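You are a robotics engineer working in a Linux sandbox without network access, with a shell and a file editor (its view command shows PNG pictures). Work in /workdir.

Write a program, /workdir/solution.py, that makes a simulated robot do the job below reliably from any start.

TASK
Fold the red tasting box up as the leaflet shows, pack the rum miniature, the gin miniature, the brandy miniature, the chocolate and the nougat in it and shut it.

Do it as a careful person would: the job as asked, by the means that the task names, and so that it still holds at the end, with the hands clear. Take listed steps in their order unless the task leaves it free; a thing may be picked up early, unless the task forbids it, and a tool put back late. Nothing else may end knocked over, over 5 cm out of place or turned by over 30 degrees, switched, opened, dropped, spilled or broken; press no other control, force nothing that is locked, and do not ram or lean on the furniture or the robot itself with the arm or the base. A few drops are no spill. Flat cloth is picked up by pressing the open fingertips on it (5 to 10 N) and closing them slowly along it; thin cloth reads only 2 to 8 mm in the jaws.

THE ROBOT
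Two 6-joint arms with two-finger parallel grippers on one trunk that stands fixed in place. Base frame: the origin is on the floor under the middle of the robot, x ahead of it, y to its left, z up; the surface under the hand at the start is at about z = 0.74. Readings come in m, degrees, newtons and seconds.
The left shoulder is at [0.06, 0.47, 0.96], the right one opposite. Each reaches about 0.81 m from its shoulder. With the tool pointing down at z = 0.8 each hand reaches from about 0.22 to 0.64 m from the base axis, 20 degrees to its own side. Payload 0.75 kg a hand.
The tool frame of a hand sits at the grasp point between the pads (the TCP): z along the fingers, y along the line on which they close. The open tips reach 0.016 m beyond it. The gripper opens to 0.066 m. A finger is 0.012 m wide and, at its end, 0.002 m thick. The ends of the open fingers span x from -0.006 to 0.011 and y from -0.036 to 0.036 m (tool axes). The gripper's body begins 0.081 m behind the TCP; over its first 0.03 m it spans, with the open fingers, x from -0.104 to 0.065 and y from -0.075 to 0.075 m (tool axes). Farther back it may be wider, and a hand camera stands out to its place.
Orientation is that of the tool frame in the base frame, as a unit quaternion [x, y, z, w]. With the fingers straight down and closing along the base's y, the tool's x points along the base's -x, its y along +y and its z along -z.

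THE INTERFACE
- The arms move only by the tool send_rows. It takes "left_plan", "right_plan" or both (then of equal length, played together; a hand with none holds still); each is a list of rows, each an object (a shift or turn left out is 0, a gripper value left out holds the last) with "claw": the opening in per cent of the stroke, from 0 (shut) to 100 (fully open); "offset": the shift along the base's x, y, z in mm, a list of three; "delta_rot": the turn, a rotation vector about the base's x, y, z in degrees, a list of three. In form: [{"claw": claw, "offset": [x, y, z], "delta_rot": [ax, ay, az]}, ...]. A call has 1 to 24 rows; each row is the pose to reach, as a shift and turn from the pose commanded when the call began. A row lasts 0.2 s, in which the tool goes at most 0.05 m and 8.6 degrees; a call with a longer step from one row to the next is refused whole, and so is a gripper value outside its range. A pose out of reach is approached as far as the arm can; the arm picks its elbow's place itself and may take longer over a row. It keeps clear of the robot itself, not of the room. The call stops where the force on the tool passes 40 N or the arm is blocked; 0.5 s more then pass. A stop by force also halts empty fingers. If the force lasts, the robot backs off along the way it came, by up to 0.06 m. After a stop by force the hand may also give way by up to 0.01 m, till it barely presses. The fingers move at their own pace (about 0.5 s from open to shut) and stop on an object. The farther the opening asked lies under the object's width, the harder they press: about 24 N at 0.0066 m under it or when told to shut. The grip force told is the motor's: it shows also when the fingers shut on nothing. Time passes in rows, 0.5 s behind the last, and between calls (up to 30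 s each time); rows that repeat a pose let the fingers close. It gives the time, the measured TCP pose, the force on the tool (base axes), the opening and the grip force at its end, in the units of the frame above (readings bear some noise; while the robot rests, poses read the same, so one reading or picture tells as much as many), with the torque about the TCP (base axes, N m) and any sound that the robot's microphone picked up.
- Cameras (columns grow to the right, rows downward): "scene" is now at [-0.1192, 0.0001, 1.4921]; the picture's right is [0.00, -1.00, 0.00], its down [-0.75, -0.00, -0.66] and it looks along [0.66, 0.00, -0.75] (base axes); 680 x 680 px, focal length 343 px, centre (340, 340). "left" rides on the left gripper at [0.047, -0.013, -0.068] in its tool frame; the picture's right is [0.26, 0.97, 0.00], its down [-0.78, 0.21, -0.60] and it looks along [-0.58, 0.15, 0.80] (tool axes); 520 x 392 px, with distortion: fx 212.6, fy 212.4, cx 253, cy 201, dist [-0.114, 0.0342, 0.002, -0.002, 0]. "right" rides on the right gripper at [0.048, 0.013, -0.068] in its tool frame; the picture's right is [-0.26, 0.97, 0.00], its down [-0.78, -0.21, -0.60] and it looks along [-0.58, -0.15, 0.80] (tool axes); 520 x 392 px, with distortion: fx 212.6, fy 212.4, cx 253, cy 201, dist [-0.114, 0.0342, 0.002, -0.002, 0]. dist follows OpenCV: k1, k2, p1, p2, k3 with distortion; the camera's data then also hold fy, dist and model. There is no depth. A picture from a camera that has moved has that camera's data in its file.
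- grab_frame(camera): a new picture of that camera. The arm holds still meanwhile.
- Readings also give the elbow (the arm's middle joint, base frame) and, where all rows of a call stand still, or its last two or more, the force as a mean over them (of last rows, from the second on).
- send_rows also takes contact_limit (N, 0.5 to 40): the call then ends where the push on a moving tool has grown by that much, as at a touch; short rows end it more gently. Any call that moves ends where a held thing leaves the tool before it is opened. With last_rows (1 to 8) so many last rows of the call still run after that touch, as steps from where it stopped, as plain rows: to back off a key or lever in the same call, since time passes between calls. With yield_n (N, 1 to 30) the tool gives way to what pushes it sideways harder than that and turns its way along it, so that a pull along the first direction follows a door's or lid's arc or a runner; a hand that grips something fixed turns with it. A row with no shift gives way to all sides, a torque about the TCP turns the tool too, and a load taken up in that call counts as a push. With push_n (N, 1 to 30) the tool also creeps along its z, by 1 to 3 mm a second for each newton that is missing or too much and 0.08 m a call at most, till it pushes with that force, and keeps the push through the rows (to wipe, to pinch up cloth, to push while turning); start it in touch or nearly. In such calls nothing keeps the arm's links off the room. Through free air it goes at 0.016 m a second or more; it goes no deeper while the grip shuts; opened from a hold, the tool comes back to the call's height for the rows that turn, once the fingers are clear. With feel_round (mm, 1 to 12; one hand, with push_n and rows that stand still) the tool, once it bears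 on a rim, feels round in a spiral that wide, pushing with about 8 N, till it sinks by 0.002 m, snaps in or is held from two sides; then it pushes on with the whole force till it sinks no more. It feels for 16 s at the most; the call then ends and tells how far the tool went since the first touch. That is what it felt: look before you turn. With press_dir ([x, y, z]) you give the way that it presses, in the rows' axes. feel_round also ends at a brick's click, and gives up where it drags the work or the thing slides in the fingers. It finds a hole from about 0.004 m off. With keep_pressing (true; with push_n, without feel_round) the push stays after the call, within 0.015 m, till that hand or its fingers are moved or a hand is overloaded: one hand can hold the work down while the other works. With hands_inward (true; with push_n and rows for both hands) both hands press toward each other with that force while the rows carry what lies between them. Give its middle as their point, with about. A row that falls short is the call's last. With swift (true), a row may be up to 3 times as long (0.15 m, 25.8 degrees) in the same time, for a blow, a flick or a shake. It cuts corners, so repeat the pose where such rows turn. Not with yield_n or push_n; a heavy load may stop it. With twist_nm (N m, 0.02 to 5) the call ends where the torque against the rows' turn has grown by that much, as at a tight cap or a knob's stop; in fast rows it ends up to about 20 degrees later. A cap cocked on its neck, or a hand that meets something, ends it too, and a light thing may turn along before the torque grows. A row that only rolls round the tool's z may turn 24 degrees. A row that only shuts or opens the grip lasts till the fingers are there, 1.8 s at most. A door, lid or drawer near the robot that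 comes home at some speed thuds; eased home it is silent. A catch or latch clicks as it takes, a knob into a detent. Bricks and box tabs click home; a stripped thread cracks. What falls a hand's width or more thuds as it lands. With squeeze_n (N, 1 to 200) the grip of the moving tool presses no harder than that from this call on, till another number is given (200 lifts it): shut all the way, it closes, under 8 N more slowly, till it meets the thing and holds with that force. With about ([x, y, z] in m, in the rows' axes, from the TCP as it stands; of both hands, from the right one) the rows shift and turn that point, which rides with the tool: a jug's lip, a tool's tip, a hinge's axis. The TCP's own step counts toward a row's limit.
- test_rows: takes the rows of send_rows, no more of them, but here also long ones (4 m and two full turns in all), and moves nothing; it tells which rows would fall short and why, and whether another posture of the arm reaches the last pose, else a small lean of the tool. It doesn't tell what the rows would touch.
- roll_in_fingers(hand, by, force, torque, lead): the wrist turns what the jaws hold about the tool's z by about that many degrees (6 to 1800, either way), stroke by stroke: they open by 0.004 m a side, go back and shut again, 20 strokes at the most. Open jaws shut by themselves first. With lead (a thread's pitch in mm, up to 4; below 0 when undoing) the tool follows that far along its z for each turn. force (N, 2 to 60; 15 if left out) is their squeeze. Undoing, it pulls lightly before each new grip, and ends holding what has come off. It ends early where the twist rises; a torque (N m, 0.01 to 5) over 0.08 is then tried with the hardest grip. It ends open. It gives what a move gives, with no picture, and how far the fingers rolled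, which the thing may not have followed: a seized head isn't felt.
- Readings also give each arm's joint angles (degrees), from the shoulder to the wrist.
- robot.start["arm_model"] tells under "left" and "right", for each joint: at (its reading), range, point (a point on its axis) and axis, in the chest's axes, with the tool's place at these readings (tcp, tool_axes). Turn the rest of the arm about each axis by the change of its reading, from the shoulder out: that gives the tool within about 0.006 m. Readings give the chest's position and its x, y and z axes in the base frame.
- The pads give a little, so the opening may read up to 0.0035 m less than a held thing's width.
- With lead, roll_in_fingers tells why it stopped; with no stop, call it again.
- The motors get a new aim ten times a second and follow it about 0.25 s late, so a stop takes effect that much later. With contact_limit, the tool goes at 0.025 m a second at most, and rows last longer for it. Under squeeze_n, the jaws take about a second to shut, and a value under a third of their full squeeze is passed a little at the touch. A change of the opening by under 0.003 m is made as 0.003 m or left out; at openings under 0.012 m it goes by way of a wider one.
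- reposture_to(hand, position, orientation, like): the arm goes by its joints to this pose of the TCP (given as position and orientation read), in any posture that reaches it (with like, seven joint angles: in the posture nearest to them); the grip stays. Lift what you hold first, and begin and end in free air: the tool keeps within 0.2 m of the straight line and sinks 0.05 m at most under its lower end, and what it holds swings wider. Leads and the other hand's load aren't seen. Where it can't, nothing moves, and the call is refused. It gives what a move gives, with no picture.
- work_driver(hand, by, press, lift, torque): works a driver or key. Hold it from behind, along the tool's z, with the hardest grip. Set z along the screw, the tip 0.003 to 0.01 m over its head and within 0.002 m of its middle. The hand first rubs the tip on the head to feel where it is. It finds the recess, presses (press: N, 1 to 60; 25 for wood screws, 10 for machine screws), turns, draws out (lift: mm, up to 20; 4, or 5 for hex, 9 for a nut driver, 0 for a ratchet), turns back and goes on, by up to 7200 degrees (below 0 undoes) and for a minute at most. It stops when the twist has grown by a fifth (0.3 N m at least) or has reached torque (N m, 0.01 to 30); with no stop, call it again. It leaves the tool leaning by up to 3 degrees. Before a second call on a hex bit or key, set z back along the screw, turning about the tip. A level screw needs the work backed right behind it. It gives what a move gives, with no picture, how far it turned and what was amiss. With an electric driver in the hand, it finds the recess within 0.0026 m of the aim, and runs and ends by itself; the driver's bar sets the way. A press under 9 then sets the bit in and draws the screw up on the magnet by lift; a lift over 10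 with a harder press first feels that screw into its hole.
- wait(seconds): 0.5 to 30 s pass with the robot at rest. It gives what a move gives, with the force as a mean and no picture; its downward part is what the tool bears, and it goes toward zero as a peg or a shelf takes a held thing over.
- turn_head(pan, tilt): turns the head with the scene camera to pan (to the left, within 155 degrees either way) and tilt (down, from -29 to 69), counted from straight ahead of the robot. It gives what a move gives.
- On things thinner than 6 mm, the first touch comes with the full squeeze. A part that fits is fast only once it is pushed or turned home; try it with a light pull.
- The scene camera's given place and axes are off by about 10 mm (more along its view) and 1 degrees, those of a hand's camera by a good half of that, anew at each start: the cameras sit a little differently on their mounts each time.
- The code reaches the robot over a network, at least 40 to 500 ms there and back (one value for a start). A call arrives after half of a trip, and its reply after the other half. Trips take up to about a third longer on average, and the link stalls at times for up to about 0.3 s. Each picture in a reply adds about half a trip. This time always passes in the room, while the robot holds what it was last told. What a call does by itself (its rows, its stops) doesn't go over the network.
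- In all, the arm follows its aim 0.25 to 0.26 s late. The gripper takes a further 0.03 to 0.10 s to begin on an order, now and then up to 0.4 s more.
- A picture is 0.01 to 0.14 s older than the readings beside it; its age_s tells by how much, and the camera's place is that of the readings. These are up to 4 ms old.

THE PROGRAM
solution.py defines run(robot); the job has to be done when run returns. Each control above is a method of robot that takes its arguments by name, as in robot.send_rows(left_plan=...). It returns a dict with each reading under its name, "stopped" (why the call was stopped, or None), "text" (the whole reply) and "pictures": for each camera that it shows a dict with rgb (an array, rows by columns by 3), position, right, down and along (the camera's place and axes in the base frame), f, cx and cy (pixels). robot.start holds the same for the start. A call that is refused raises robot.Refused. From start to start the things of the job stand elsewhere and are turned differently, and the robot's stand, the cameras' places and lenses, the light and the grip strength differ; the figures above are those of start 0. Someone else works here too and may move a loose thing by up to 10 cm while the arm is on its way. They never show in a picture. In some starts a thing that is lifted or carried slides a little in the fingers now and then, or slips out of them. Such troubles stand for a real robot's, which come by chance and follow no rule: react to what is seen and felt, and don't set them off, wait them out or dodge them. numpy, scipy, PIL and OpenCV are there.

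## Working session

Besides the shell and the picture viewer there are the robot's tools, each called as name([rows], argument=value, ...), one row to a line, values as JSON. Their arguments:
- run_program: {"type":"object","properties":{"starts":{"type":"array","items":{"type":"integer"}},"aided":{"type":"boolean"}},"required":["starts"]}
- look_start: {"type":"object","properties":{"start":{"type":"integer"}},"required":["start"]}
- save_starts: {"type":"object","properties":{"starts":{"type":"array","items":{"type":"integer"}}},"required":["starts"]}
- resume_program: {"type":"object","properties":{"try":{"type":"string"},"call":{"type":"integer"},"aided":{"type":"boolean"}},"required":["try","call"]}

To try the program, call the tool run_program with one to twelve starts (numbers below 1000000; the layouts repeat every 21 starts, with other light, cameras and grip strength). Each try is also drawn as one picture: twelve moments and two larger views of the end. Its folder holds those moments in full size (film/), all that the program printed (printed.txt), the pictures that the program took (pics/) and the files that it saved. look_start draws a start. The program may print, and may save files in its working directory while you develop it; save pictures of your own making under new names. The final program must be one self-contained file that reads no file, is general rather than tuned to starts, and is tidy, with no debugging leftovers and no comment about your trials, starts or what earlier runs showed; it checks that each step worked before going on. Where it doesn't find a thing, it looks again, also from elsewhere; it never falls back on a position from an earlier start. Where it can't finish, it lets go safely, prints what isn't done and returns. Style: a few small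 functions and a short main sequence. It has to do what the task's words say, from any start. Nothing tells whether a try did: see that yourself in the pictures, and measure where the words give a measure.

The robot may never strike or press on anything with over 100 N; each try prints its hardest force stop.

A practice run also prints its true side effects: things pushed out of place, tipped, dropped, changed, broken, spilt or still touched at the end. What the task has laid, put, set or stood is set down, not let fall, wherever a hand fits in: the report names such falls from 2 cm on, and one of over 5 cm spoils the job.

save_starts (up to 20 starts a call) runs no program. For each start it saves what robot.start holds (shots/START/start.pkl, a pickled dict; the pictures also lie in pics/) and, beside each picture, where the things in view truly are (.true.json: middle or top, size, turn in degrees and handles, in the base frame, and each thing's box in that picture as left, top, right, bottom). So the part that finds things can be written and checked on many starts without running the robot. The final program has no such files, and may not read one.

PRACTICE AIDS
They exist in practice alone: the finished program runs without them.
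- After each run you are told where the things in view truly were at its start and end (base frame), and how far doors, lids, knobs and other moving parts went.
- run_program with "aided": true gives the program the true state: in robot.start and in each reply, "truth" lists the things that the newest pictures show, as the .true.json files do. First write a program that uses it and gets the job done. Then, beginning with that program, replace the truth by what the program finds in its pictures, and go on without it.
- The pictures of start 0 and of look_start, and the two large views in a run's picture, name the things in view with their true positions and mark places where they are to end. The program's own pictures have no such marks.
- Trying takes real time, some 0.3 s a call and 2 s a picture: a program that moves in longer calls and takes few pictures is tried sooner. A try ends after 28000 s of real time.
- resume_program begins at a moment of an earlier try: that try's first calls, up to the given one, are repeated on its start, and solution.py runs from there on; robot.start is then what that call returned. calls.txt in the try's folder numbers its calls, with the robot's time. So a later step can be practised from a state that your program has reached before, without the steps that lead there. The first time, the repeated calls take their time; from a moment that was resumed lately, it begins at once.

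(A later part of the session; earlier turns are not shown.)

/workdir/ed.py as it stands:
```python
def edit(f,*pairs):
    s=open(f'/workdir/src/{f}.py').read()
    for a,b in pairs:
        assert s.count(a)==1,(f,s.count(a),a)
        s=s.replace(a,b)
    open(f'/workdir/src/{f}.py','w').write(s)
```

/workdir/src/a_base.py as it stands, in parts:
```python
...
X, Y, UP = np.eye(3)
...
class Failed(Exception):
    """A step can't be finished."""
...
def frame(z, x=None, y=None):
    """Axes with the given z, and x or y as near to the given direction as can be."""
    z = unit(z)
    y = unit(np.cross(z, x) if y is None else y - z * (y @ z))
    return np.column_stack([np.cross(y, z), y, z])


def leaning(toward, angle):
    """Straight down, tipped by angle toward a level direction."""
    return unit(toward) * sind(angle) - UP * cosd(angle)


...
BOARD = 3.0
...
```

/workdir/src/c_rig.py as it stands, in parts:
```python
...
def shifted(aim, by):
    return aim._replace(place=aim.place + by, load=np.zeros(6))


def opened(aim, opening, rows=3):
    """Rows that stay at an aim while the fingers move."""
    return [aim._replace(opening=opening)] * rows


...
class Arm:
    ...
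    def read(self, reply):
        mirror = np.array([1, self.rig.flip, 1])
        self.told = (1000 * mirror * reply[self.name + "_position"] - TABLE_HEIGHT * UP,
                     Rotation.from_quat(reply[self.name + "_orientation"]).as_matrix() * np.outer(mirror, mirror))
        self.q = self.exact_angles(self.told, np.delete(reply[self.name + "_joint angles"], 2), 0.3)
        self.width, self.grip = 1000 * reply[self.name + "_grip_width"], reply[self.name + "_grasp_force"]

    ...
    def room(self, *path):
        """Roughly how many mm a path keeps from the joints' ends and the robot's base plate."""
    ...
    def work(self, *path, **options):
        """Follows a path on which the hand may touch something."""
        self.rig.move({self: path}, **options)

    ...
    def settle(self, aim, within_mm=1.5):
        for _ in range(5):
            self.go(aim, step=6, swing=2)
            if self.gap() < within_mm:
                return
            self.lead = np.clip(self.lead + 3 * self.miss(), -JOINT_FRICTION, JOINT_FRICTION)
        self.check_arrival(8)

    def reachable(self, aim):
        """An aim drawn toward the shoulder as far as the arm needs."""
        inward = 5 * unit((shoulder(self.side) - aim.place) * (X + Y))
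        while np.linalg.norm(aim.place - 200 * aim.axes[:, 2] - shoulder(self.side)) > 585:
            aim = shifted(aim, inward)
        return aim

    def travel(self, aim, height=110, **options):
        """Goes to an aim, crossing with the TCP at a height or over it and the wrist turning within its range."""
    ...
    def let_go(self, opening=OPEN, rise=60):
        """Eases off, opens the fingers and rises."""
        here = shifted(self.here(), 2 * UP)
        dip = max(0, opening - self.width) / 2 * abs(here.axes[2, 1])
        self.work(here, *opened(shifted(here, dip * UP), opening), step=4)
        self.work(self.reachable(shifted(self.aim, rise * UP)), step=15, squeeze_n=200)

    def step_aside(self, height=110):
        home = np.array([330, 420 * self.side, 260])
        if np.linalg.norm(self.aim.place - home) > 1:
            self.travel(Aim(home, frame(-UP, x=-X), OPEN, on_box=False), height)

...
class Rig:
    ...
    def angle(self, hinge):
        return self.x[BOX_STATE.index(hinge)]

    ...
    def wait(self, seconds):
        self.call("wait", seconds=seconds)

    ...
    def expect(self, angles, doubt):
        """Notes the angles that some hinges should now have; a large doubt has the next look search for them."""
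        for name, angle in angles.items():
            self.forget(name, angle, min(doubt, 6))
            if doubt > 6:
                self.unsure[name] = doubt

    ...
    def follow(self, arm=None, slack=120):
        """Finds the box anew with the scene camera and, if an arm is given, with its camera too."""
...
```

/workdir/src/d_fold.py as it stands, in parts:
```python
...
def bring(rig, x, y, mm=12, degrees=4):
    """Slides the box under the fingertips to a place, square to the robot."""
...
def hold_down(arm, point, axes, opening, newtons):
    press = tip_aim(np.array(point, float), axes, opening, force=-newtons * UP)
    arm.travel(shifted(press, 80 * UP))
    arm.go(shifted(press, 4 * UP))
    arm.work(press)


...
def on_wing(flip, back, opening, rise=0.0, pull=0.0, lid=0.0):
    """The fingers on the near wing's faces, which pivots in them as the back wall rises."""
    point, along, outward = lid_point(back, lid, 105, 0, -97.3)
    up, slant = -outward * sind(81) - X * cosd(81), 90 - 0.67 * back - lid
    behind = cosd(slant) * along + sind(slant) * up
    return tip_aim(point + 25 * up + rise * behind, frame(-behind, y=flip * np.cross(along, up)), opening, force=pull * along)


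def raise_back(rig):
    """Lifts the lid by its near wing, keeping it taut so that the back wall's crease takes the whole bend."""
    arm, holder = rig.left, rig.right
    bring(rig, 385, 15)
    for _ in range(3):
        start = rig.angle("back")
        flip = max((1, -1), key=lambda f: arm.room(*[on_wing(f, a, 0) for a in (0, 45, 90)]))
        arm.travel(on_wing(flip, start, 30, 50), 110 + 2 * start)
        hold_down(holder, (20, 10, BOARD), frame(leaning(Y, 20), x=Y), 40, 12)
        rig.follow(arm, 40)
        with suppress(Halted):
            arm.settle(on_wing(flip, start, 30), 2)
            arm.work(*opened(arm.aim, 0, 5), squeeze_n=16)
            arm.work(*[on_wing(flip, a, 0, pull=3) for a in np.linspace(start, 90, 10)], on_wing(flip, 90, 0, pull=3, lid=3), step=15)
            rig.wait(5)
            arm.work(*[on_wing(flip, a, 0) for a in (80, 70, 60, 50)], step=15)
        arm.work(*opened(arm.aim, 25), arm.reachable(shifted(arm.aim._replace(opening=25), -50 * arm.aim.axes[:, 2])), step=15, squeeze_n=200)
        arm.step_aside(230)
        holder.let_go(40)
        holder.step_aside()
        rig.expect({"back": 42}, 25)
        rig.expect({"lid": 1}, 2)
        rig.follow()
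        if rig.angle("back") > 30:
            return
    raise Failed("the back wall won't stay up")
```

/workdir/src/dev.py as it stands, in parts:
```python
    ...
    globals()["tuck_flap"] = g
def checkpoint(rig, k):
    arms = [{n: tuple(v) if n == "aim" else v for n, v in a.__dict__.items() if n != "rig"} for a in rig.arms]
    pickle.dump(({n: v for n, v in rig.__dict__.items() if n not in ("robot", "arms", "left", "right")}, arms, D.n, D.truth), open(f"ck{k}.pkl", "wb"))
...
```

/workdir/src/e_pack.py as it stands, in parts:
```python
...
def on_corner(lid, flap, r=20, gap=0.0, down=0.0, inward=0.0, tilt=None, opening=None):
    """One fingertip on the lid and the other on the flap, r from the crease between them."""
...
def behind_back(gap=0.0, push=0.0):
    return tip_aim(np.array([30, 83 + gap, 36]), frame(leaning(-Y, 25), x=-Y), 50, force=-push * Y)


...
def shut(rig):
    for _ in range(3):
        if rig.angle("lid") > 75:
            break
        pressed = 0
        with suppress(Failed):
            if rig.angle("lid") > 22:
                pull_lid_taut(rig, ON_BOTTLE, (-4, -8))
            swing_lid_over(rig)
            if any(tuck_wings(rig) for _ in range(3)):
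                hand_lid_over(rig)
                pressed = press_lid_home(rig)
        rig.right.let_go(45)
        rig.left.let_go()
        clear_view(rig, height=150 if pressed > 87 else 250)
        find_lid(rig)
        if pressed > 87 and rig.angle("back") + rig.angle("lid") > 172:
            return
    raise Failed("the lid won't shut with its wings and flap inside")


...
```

```bash
cd /workdir && python3 - <<'E'
from ed import edit
s=open('src/d_fold.py').read()
a=s.index('def raise_back(rig):')
s=s[:a]+'''def lift_lid(rig, hold):
    """Lifts the lid by its near wing, taut so that the back wall's crease takes the whole bend; a bent lid is laid flat first."""
    arm, holder, back, lid = rig.left, rig.right, rig.angle("back"), rig.angle("lid")
    flip = max((1, -1), key=lambda f: arm.room(*[on_wing(f, a, 0) for a in (0, 45, 90)]))
    arm.travel(on_wing(flip, back, 30, 50, lid=lid), 110 + 2.5 * back)
    hold_down(holder, hold, frame(leaning(Y, 20), x=Y), 40, 12)
    rig.follow(arm, 40)
    with suppress(Halted):
        arm.settle(on_wing(flip, back, 30, lid=lid), 2)
        arm.work(*opened(arm.aim, 0, 5), squeeze_n=16)
        if back > 10:
            arm.work(*[on_wing(flip, t * back, 0, lid=t * lid) for t in (0.8, 0.6, 0.4, 0.2, 0)], step=15)
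            rig.wait(20)
        arm.work(*[on_wing(flip, a, 0, pull=3) for a in range(0, 91, 10)], on_wing(flip, 90, 0, pull=3, lid=3), step=15)
        rig.wait(5)
        arm.work(*[on_wing(flip, a, 0) for a in (80, 70, 60, 50)], step=15)
    loose = opened(arm.aim, 25)
    arm.work(*loose, arm.reachable(shifted(loose[0], -50 * arm.aim.axes[:, 2])), step=15, squeeze_n=200)
    arm.step_aside(230)
    holder.let_go(40)
    holder.step_aside()
    rig.expect({"lid": 0.2 * lid + 1}, 2 + 0.2 * lid)
    rig.expect({"back": 42}, 25)
    rig.follow()


def raise_back(rig):
    bring(rig, 385, 15)
    for _ in range(3):
        lift_lid(rig, (20, 10, BOARD))
        if rig.angle("back") > 30:
            return
    raise Failed("the back wall won't stay up")
'''
open('src/d_fold.py','w').write(s)
edit('e_pack',('''                pull_lid_taut(rig, ON_BOTTLE, (-4, -8))
''','''                lift_lid(rig, (20, -15, BOARD + 20))
'''))
s=open('src/dev.py').read()
a=s.index('def checkpoint(')
s=s[:a]+'''def stuck():
    f, count = press_lid_home, [0]
    def g(rig):
        count[0] += 1
        if count[0] > 1: return f(rig)
        rig.right.work(on_corner(66, 100, down=2), on_corner(80, 106, down=2), step=6); rig.wait(5)
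        rig.right.work(on_corner(62, 81), on_corner(60, 70, gap=2), step=6)
        rig.left.work(behind_back(30), shifted(behind_back(120), 100 * UP))
        return 0
    globals()["press_lid_home"] = g
'''+s[a:]
open('src/dev.py','w').write(s)
E
./mk 'D.resume=([85],8)' "D.faults=['stuck()']"
```

```text
(no output)
```

resume_program(try="085_start2", call=769, aided=true)

```text
start 2: the program ran to its end; ended at 1969 s after 114 calls; force stops 0; side effects: none; picture: runs/089_start2/film.png
truly, at the start (base frame, m): red tasting box middle [0.405, -0.064, 0.741], turned 36.0 degrees; rum miniature middle [0.299, -0.328, 0.75], turned 13.0 degrees; red tasting box inside top [0.404, -0.063, 0.743], turned 36.0 degrees; gin miniature middle [0.529, -0.354, 0.75], turned 169.0 degrees; brandy miniature middle [0.421, -0.328, 0.75], turned -94.0 degrees; chocolate middle [0.315, 0.365, 0.749], turned -138.0 degrees; nougat middle [0.49, 0.219, 0.749], turned -141.0 degrees; red tasting box back wall middle [0.346, 0.017, 0.741], turned to -0.0 degrees (shut 90.0, open 0.0); red tasting box lid middle [0.29, 0.095, 0.741], turned to -0.0 degrees (shut 90.0, open 0.0); red tasting box right back ear middle [0.448, 0.09, 0.741], turned to 0.0 degrees (shut 90.0, open 0.0); red tasting box right lid wing middle [0.381, 0.165, 0.741], turned to 0.0 degrees (shut 90.0, open 0.0); red tasting box left back ear middle [0.245, -0.057, 0.741], turned to 0.0 degrees (shut 90.0, open 0.0); red tasting box left lid wing middle [0.195, 0.029, 0.741], turned to 0.0 degrees (shut 90.0, open 0.0); red tasting box lid flap middle [0.236, 0.168, 0.741], turned to 0.0 degrees (shut 90.0, open 0.0); red tasting box right side middle [0.507, 0.01, 0.741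], turned to 0.0 degrees (shut 90.0, open 0.0); red tasting box left side middle [0.304, -0.138, 0.741], turned to 0.0 degrees (shut 90.0, open 0.0)
truly, at the end (base frame, m): red tasting box middle [0.39, 0.01, 0.741], turned 2.0 degrees; rum miniature middle [0.446, 0.0, 0.753], turned 2.0 degrees; gin miniature middle [0.337, -0.005, 0.753], turned 1.0 degrees; nougat middle [0.341, 0.061, 0.752], turned 3.0 degrees; red tasting box back wall middle [0.387, 0.087, 0.766], turned to 89.7 degrees (shut 90.0, open 0.0); red tasting box left back ear middle [0.313, 0.081, 0.766], turned to 89.6 degrees (shut 90.0, open 0.0); red tasting box wall top middle [0.393, -0.063, 0.79], turned to 89.9 degrees (shut 90.0, open 0.0); red tasting box left front ear middle [0.321, -0.066, 0.766], turned to 89.6 degrees (shut 90.0, open 0.0); red tasting box front wall middle [0.393, -0.066, 0.766], turned to 89.4 degrees (shut 90.0, open 0.0); red tasting box inner wall middle [0.393, -0.059, 0.766], turned to 89.3 degrees (shut 90.0, open 0.0); red tasting box lid flap middle [0.393, -0.056, 0.763], turned to 87.1 degrees (shut 90.0, open 0.0)
truly, parts that move: red tasting box back wall turns from 90 (shut) to 0 (open) degrees: -0 at the start, -0 to 90.5 on the way, 89.7 at the end; red tasting box lid turns from 90 (shut) to 0 (open) degrees: -0 at the start, -0 to 93 on the way, 93 at the end; red tasting box right back ear turns from 90 (shut) to 0 (open) degrees: 0 at the start, 0 to 87.8 on the way, 87.8 at the end; red tasting box right lid wing turns from 90 (shut) to 0 (open) degrees: 0 at the start, 0 to 82.2 on the way, 82.2 at the end; red tasting box left back ear turns from 90 (shut) to 0 (open) degrees: 0 at the start, 0 to 90 on the way, 89.6 at the end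; red tasting box left lid wing turns from 90 (shut) to 0 (open) degrees: 0 at the start, 0 to 103.8 on the way, 87.8 at the end; red tasting box lid flap turns from 90 (shut) to 0 (open) degrees: 0 at the start, 0 to 114.9 on the way, 87.1 at the end; red tasting box right side turns from 90 (shut) to 0 (open) degrees: 0 at the start, 0 to 89.5 on the way, 89.5 at the end
stuck()
DONE
8@769 fr89 ri90 in89 ba90 fl87 nfe90 nbe90 real 338s (moves 326 pics 9)
```

```bash
cd /workdir && ./t5 089_start2 801 900 | cut -c1-190 | sed 's/fr89 ri90 in89//; s/fr88\/89 ri9[0-9]\/90 in93[/0-9]*//'
```

```text
801 g R[33 -57 60] e[3 -2 -3] F[-3 -2 0] w26.5 g0 |  ba90 li82 fl96 ns89 nw88 fs89 | 389 13 3 !! STOP r10 r: the held thing left the tool
802 g L[30 84 35] e[0 1 -1] F[-3 4 1] w51.7 g0 R[33 -57 60] e[3 -2 -3] F[3 2 5] w26.5 g0 |  ba90 li82 fl96 ns89 nw88 fs89 | 389 13 3 
803 wait<g R[33 -57 60] e[3 -2 -3] F[3 1 3] w26.5 g0 |  ba90 li82 fl96 ns89 nw88 fs89 | 389 13 3 
804 g R[32 -47 113] e[2 -1 1] F[-6 -6 0] w39.3 g0 |  ba89 li76 fl95 ns89 nw87 fs89 | 389 13 3 
805 g L[29 203 138] e[-1 0 2] F[3 -2 -1] w51.7 g0 |  ba85 li65 fl81 ns89 nw87 fs89 | 389 13 3 
813 FIT s 399/446 0.99 box [392.2 8.9 2.2] err [3.2 -4.1 -0.8]  ba48/49 li46/46 fl85/81 ns90 nfe89 nw83/81 fs89 ffe88 fw83
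819 FIT s 219/234 0.99 box [391.8 9.9 2.7] err [2.8 -3.1 -0.3]  ba47/49 li47 fl85/81 ns90/89 nfe89/90 nw83/81 fs89/89 ffe88 fw84
819 FIT L 158/219 0.89 box [391.8 9.5 2.4] err [2.8 -3.5 -0.6]  ba48/49 li47 fl85/81 ns90/89 nfe89/90 nw81/81 fs89/89 ffe88 fw84
825 lift_lid L[-97 79 139] e[4 4 0] F[1 -4 0] w2.1 g32 |  ba39 li46 fl81 ns89 nfe90 nw90 fs89 | 390 13 3 
826 lift_lid L[-100 226 30] e[2 -3 4] F[-5 -1 17] w2.3 g16 |  fl81 ns89 nfe90 nw82 fs89 | 390 13 3 
827 wait<lift_lid R[22 -14 25] e[1 1 2] F[-1 -2 19] w40.0 g0 |  fl81 ns89 nfe90 nw82 fs89 | 390 13 3 
828 lift_lid L[-100 53 149] e[2 6 -3] F[-5 12 -6] w2.3 g16 |  ba85 li4 fl81 ns89 nfe90 nw83 fs89 | 390 14 2 
829 wait<lift_lid L[-100 52 149] e[1 5 -3] F[-5 9 -5] w2.3 g15 R[22 -14 25] e[2 2 2] F[0 -2 19] w40.0 g0 |  ba85 li4 fl81 ns89 nfe90 nw82 fs89 | 390 14 2 
830 lift_lid L[-100 154 134] e[1 -1 0] F[2 -7 -6] w2.3 g16 |  ba45 li6 fl81 ns89 nfe90 nw80 fs89 | 390 14 2 
831 lift_lid L[-104 145 181] e[4 3 -1] F[1 0 -2] w25.3 g0 |  ba37 fl81 ns89 nfe90 nw80 fs89 | 390 14 2 
836 FIT s 470/505 0.98 box [393.1 10.2 1.6] err [3.1 -3.8 -0.4] fr88 ri96/90 in93 ba36/37 li7/6 fl85/81 ns90 nfe89/90 nw81/80 fs89 ffe88 fw82/82
842 swing_lid_over L[-86 265 80] e[-1 2 -2] F[-2 1 2] w66.0 g0 | fr90 ri90 in89 fl81 ns89 nfe90 nw80 fs89 | 390 14 2 
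846 swing_lid_over L[-83 20 151] e[-1 5 3] F[-3 5 0] w66.0 g0 | fr90 ri90 in89 li40 fl81 ns89 nfe90 nw80 fs89 | 390 14 2 
847 swing_lid_over L[-81 14 148] e[0 -2 0] F[-1 5 0] w66.0 g0 | fr90 ri90 in89 li41 fl81 ns89 nfe90 nw80 fs89 | 390 14 2 
848 swing_lid_over R[-1 -140 89] e[1 -1 -1] F[4 3 -3] |  li41 fl81 ns89 nfe90 nw80 | 390 14 2 
849 tuck_wings L[-81 3 135] e[-1 -1 -1] F[0 5 1] w66.0 g0 |  li44 fl81 ns89 nfe90 nw80 | 390 14 2 
850 FIT s 222/298 0.91 box [392.3 10.4 1.3] err [2.3 -3.6 -0.7]  ba90/84 li34/44 fl85/81 ns90/89 nfe89/90 nw88/80 fs89/89 ffe88 fw82
853 tuck_wings<attempt L[-79 4 139] e[-6 -4 1] F[0 -5 -2] w47.8 g1 R[104 -4 122] e[5 -2 -2] F[10 4 -2] |  ba84 li44 fl81 ns89 nfe90 nw90 fs89 | 391 13 2 
854 tuck_wings<attempt L[-76 -7 127] e[-3 -3 -1] F[-4 5 2] w48.1 g0 R[104 -15 108] e[5 -4 -4] F[9 3 -3] |  ba82 li53 fl79 ns89 nfe90 nw99 fs89 | 390 13 2 
855 tuck_wings<attempt L[-75 -16 116] e[-2 -2 0] F[-4 6 2] w48.1 g0 R[105 -25 96] e[6 -6 -3] F[2 -2 0] |  ba83 li58 fl78 ns89 nfe90 nw99 fs89 | 391 13 2 
856 tuck_wings<attempt L[-74 -24 103] e[-1 -2 0] F[-3 6 3] w48.1 g1 R[105 -34 82] e[6 -8 -3] F[3 -2 0] |  ba84 li64 fl77 ns89 nfe90 nw99 fs89 | 391 13 3 
857 tuck_wings<attempt L[-77 -24 98] e[3 0 -1] F[1 0 2] w66.0 g0 R[123 -86 135] e[1 1 -2] F[5 3 -2] |  ba85 li64 fl77 ns89 nfe90 nw87 fs89 | 391 13 3 
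858 FIT s 220/317 0.90 box [393.9 10.1 2.7] err [2.9 -2.9 -0.3]  ba90/85 li57/64 fl84/77 ns90/89 nfe89/90 nw90/87 fs89/89 ffe88 fw87
861 hand_lid_over R[30 -44 115] e[0 0 1] F[4 5 0] w34.3 g0 |  ba85 li64 fl77 ns89 nfe90 nw87 fs89 | 391 13 3 
862 hand_lid_over L[-74 106 147] e[1 -2 1] F[1 -4 -2] w66.0 g0 |  ba85 li64 fl77 ns89 nfe90 nw87 fs89 | 391 13 3 
865 hand_lid_over L[31 102 39] e[1 -1 3] F[-1 1 1] w51.7 g0 |  ba85 li64 fl77 ns89 nfe90 nw87 fs89 | 391 13 3 
866 FIT s 300/407 0.91 box [393.6 9.9 2.5] err [2.6 -3.1 -0.5]  ba90/85 li57/64 fl84/77 ns90/89 nfe89/90 nw90/87 fs89/89 ffe88 fw87
868 hand_lid_over L[32 86 33] e[2 3 -3] F[-3 5 1] w51.7 g0 |  ba87 li62 fl77 ns89 nfe90 nw87 fs89 | 391 13 3 
869 tuck_flap<press_lid_home R[30 -50 97] e[0 -1 -4] F[5 6 0] w34.3 g0 |  ba90 li66 fl78 ns89 nfe90 nw87 fs89 | 391 13 3 
870 tuck_flap<press_lid_home<g L[31 84 34] e[1 1 -2] F[-3 9 1] w51.7 g0 R[31 -47 91] e[1 -1 -3] F[5 2 0] w24.8 g1 |  ba90 li68 fl115 ns89 nfe90 nw87 fs89 | 
871 tuck_flap<press_lid_home R[31 -53 63] e[1 1 -3] F[2 0 2] w26.9 g3 |  ba90 li80 fl110 ns89 nfe90 nw88 fs89 | 391 12 3 
872 tuck_flap<press_lid_home<g L[30 81 34] e[0 -2 -2] F[-2 3 2] w51.7 g0 R[28 -66 66] e[-2 0 -6] F[-4 -4 2] w44.9 g0 |  ba90 li83 fl96 ns89 nfe90 nw88 fs89 
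873 tuck_flap<press_lid_home R[27 -70 46] e[-3 -1 -5] F[-3 -2 16] w44.2 g0 |  ba90 li92 fl88 ns89 nfe90 nw88 fs89 | 390 10 2 
874 wait<tuck_flap<press_lid_home R[27 -69 46] e[-3 -1 -5] F[-3 -2 16] w44.4 g0 |  ba90 li93 fl88 ns90 nfe90 nw88 fs90 | 390 10 2 
875 press_lid_home<g L[30 201 137] e[0 -2 1] F[4 -2 -1] w51.7 g0 |  ba90 li93 fl87 ns90 nfe90 nw88 fs90 | 390 10 2 
883 FIT s 418/476 0.99 box [391.7 7.3 1.7] err [1.7 -2.7 -0.3] fr88/89 ri97/90 in92/89 ba87/90 li92 fl85/87 ns90 nfe89/90 nw80 fs89 ffe88 fw83
```

```bash
cd /workdir && wc -l src/*.py && cat mk
```

```text
  216 src/a_base.py
  282 src/b_see.py
  344 src/c_rig.py
  342 src/d_fold.py
  150 src/dev.py
  388 src/e_pack.py
 1722 total
#!/bin/sh
# ./mk [python lines appended] builds the dev version; ./mk final builds the clean one
cd /workdir
cat src/a_base.py src/b_see.py src/c_rig.py src/d_fold.py src/e_pack.py > solution.py
if [ "$1" != final ]; then cat src/dev.py >> solution.py; for l in "$@"; do echo "$l" >> solution.py; done; fi
python3 -m py_compile solution.py
```

```bash
cd /workdir && cat src/a_base.py
```

```text
"""Folds the red tasting box, packs it and shuts it.

Lengths are in mm, angles in degrees and forces in N; heights count from the table top. The work is laid out for a lid
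that lies to the robot's left. Where it lies to the right, readings, pictures and moves pass through a mirror."""
import re
from collections import namedtuple
from contextlib import suppress
from itertools import product

import cv2
import numpy as np
from scipy.ndimage import map_coordinates
from scipy.spatial.transform import Rotation

X, Y, UP = np.eye(3)
TABLE_HEIGHT = 740.0


class Failed(Exception):
    """A step can't be finished."""


class Halted(Failed):
    """The robot cut a move short."""


# ------------------------------------------------------------------------------------------------ geometry
def sind(angle):
    return np.sin(np.radians(angle))


def cosd(angle):
    return np.cos(np.radians(angle))


def unit(vector):
    return np.asarray(vector, float) / np.linalg.norm(vector)


def turn(vector):
    """The rotation matrix of a rotation vector."""
    return cv2.Rodrigues(np.radians(vector))[0]


def rotvec(matrix):
    return np.degrees(Rotation.from_matrix(matrix).as_rotvec())


def wrapped(angle):
    return (angle + 180) % 360 - 180


def near(a, b, mm, degrees):
    """Whether two places (x, y, yaw, ...) are about the same."""
    return np.hypot(a[0] - b[0], a[1] - b[1]) < mm and abs(wrapped(a[2] - b[2])) < degrees


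def frame(z, x=None, y=None):
    """Axes with the given z, and x or y as near to the given direction as can be."""
    z = unit(z)
    y = unit(np.cross(z, x) if y is None else y - z * (y @ z))
    return np.column_stack([np.cross(y, z), y, z])


def leaning(toward, angle):
    """Straight down, tipped by angle toward a level direction."""
    return unit(toward) * sind(angle) - UP * cosd(angle)


def lying(x, y, yaw, z=0.0):
    """The pose (origin, axes) of a thing that lies level."""
    return np.array([x, y, z], float), turn(UP * yaw)


def nudged(pose, error):
    return pose[0] + error[:3], Rotation.from_rotvec(np.radians(error[3:])).as_matrix() @ pose[1]


# ------------------------------------------------------------------------------------------------ the arms' build
LIMITS = np.array([[-175, 175], [-104, 70], [25, 178], [-175, 175], [-105, 126], [-175, 175]], float)
LINKS = np.array([[0, 0, 0], [59.5, 0, 300], [0, 0, 200], [0, 0, 100], [0, 0, 100], [0, 0, 100]])
WRIST_UP = np.array([0, 0, 0, 0, 9999, 0])
OPEN = 66.0
TIP = np.array([3.2, 0, 15.5])


def shoulder(side):
    return np.array([60, 470 * side, 960 - TABLE_HEIGHT])


def joints(side, place, axes, like=WRIST_UP):
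    """Joint angles for a tool pose, in the wrist posture nearest to like; None if the arm is too short."""
    wrist = place - 200 * axes[:, 2] - shoulder(side)
    upper, fore, skew = np.hypot(59.5, 300), 300, np.arctan2(59.5, 300)
    c = (wrist @ wrist - upper ** 2 - fore ** 2) / (2 * upper * fore)
    if abs(c) > 1:
        return None
    bend = np.arccos(c)
    lift = np.arctan2(np.hypot(*wrist[:2]), wrist[2]) - np.arctan2(fore * np.sin(bend), upper + fore * c) - skew
    pan, lift, elbow = np.degrees([np.arctan2(wrist[1], wrist[0]), lift, bend + skew])
    rest = (turn(UP * pan) @ turn(Y * (lift + elbow))).T @ axes
    postures = np.degrees([[-side * np.arctan2(s * rest[1, 2], s * rest[0, 2]), s * np.arccos(np.clip(rest[2, 2], -1, 1)),
                            -side * np.arctan2(s * rest[2, 1], -s * rest[2, 0])] for s in (1, -1)])
    return np.r_[-side * pan, lift, elbow, min(postures, key=lambda v: np.square(v - like[3:]).sum())]


def chain(side, q):
    """A point on each joint's axis, those axes, and the tool's pose, for joint angles q."""
    place, axes, points, hinges = shoulder(side), np.eye(3), [], []
    for angle, hinge, link in zip(q, (-side * UP, Y, Y, -side * UP, Y, -side * UP), LINKS):
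        points.append(place)
        hinges.append(axes @ hinge)
        axes = axes @ turn(hinge * angle)
        place = place + axes @ link
    return np.array(points), np.array(hinges), (place, axes)


def wind_up(side, q, load):
    """Degrees by which the soft joints' aims must lead for the tool to exert load = [force, torque about the TCP]."""
    points, hinges, (place, _) = chain(side, q)
    return ((np.cross(place - points, load[:3]) + load[3:]) * hinges).sum(1) * [0.45, 0.25, 0.22, 0.8, 0.36, 1.5] / 1000


def droop(side, q):
    """Degrees by which each joint sinks under the arm's own weight."""
    points, hinges, (place, axes) = chain(side, q)
    masses = ((1, 0.3 * points[1] + 0.7 * points[2], 0.8), (2, points[3], 0.85), (4, place - 110 * axes[:, 2], 0.85))
    torque = sum((np.cross(at - points, -9.8 * kg * UP) * hinges).sum(1) * (np.arange(6) <= k) for k, at, kg in masses)
    return torque * [0, 0.125, 0.19, 0.6, 0.2, 0] / 1000


# ------------------------------------------------------------------------------------------------ the things' shapes
BOARD = 3.0
Panel = namedtuple("Panel", "parent crease away outline")


def both_halves(half):
    return half + [(-x, y) for x, y in half[::-1]]


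def blank_panels():
    """The flat blank: the origin is the bottom's middle and y runs toward the lid. Outlines go anticlockwise."""
    panels = {
        "bottom": (None, (0, 0), (0, 1), both_halves([(101.5, -76.5), (101.5, 76.5)])),
        "front": ("bottom", (0, -76.5), (0, -1), both_halves([(102.6, -124), (102.6, -76.5)])),
        "rim": ("front", (0, -124), (0, -1), both_halves([(98.5, -131), (99, -124)])),
        "inner": ("rim", (0, -131), (0, -1), both_halves(
            [(38.3, -177.1), (40.3, -180), (71.4, -180), (73.4, -177.1), (95.8, -177.1), (98.5, -131)])),
        "back": ("bottom", (0, 76.5), (0, 1), both_halves([(101, 76.5), (101, 124)])),
        "lid": ("back", (0, 124), (0, 1), both_halves([(97.3, 124), (97.3, 268.3)])),
        "flap": ("lid", (0, 268.3), (0, 1), both_halves([(92.2, 268.3), (80.3, 307.7)])),
    }
    for s, tag in ((-1, "near "), (1, "far ")):
        for name, parent, crease, away, outline in (
            ("side", "bottom", (101.5, 0), (1, 0), [(101.5, -73.5), (149.3, -73.5), (149.3, 73.5), (101.5, 73.5)]),
            ("front ear", tag + "side", (126, -73.5), (0, -1),
             [(104.8, -132.9), (137.4, -132.9), (147.4, -112.6), (147.4, -73.5), (104.8, -73.5)]),
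            ("back ear", tag + "side", (126, 73.5), (0, 1),
             [(104.8, 73.5), (147.4, 73.5), (147.4, 109.1), (137.4, 129.1), (104.8, 129.1)]),
            ("wing", "lid", (97.3, 200), (1, 0), [(97.3, 131.2), (107.6, 134.4), (118.4, 143.8), (127.7, 157.3),
                                                  (136.8, 175.3), (136.8, 245.9), (97.3, 261.4)]),
        ):
            panels[tag + name] = (parent, (s * crease[0], crease[1]), (s * away[0], away[1]),
                                  [(s * x, y) for x, y in outline[::s]])
    return {name: Panel(parent, np.array([*crease, 0.0]), np.array([*away, 0.0]), np.pad(outline, ((0, 0), (0, 1))))
            for name, (parent, crease, away, outline) in panels.items()}


PANELS = blank_panels()
BOX_STATE = ["x", "y", "yaw"] + list(PANELS)[1:]


def panel_poses(box):
    """For a state of the box, each panel's pose, which carries points of the flat blank into the room."""
    poses = {"bottom": lying(*box[:3], BOARD / 2)}
    for name, angle in zip(BOX_STATE[3:], box[3:]):
        parent, crease, away, _ = PANELS[name]
        origin, axes = poses[parent]
        fold = turn([angle * away[1], -angle * away[0], 0])
        poses[name] = origin + axes @ (crease - fold @ crease), axes @ fold
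    return poses


def within(outline, points):
    """Which points lie within a flat outline's convex hull."""
    hull = cv2.convexHull(np.float32(outline[:, :2]))[:, 0]
    sides, to = np.roll(hull, -1, 0) - hull, points[:, None, :2] - hull
    return (sides[:, 0] * to[..., 1] >= sides[:, 1] * to[..., 0]).all(1)


def rim_samples(outline):
    """Points along an outline, the direction it runs in at each, and whether it is a cut edge there."""
    points, runs = [], []
    for a, b in zip(outline, np.roll(outline, -1, 0)):
        n = int(np.linalg.norm(b - a) / 4)
        points += [a + (b - a) * (i + 0.5) / n for i in range(n)]
        runs += [unit(b - a)] * n
    beyond = points + np.cross(runs, UP)
    return np.array(points), np.array(runs), ~np.any([within(p.outline, beyond) for p in PANELS.values()], axis=0)


RIMS = {name: rim_samples(panel.outline) for name, panel in PANELS.items()}


def prism(half, low, high):
    """The corners of an upright prism that is symmetric about the x axis."""
    return np.array([(x, s * y, z) for x, y in half for s in (1, -1) for z in (low, high)], float)


Item = namedtuple("Item", "colours solids width middle symmetry squeeze")
BOTTLE = [prism([(-46.5, 20.5), (15, 20.5), (28, 8)], 1, 19), prism([(-37.5, 16), (6.5, 16)], 20, 20),
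          prism([(29, 7), (46.5, 7)], 5, 15)]
CARTON = [prism([(-42.5, 18), (42.5, 18)], 0, 19)]
ITEMS = {**{f"{drink} miniature": Item((colour, "white", "gold"), BOTTLE, 42, -10, (0,), 200)
            for drink, colour in (("rum", "amber"), ("gin", "blue"), ("brandy", "green"))},
         **{sweet: Item((colour,), CARTON, 36, 0, (0, 180), 6) for sweet, colour in (("chocolate", "black"), ("nougat", "cream"))}}
```

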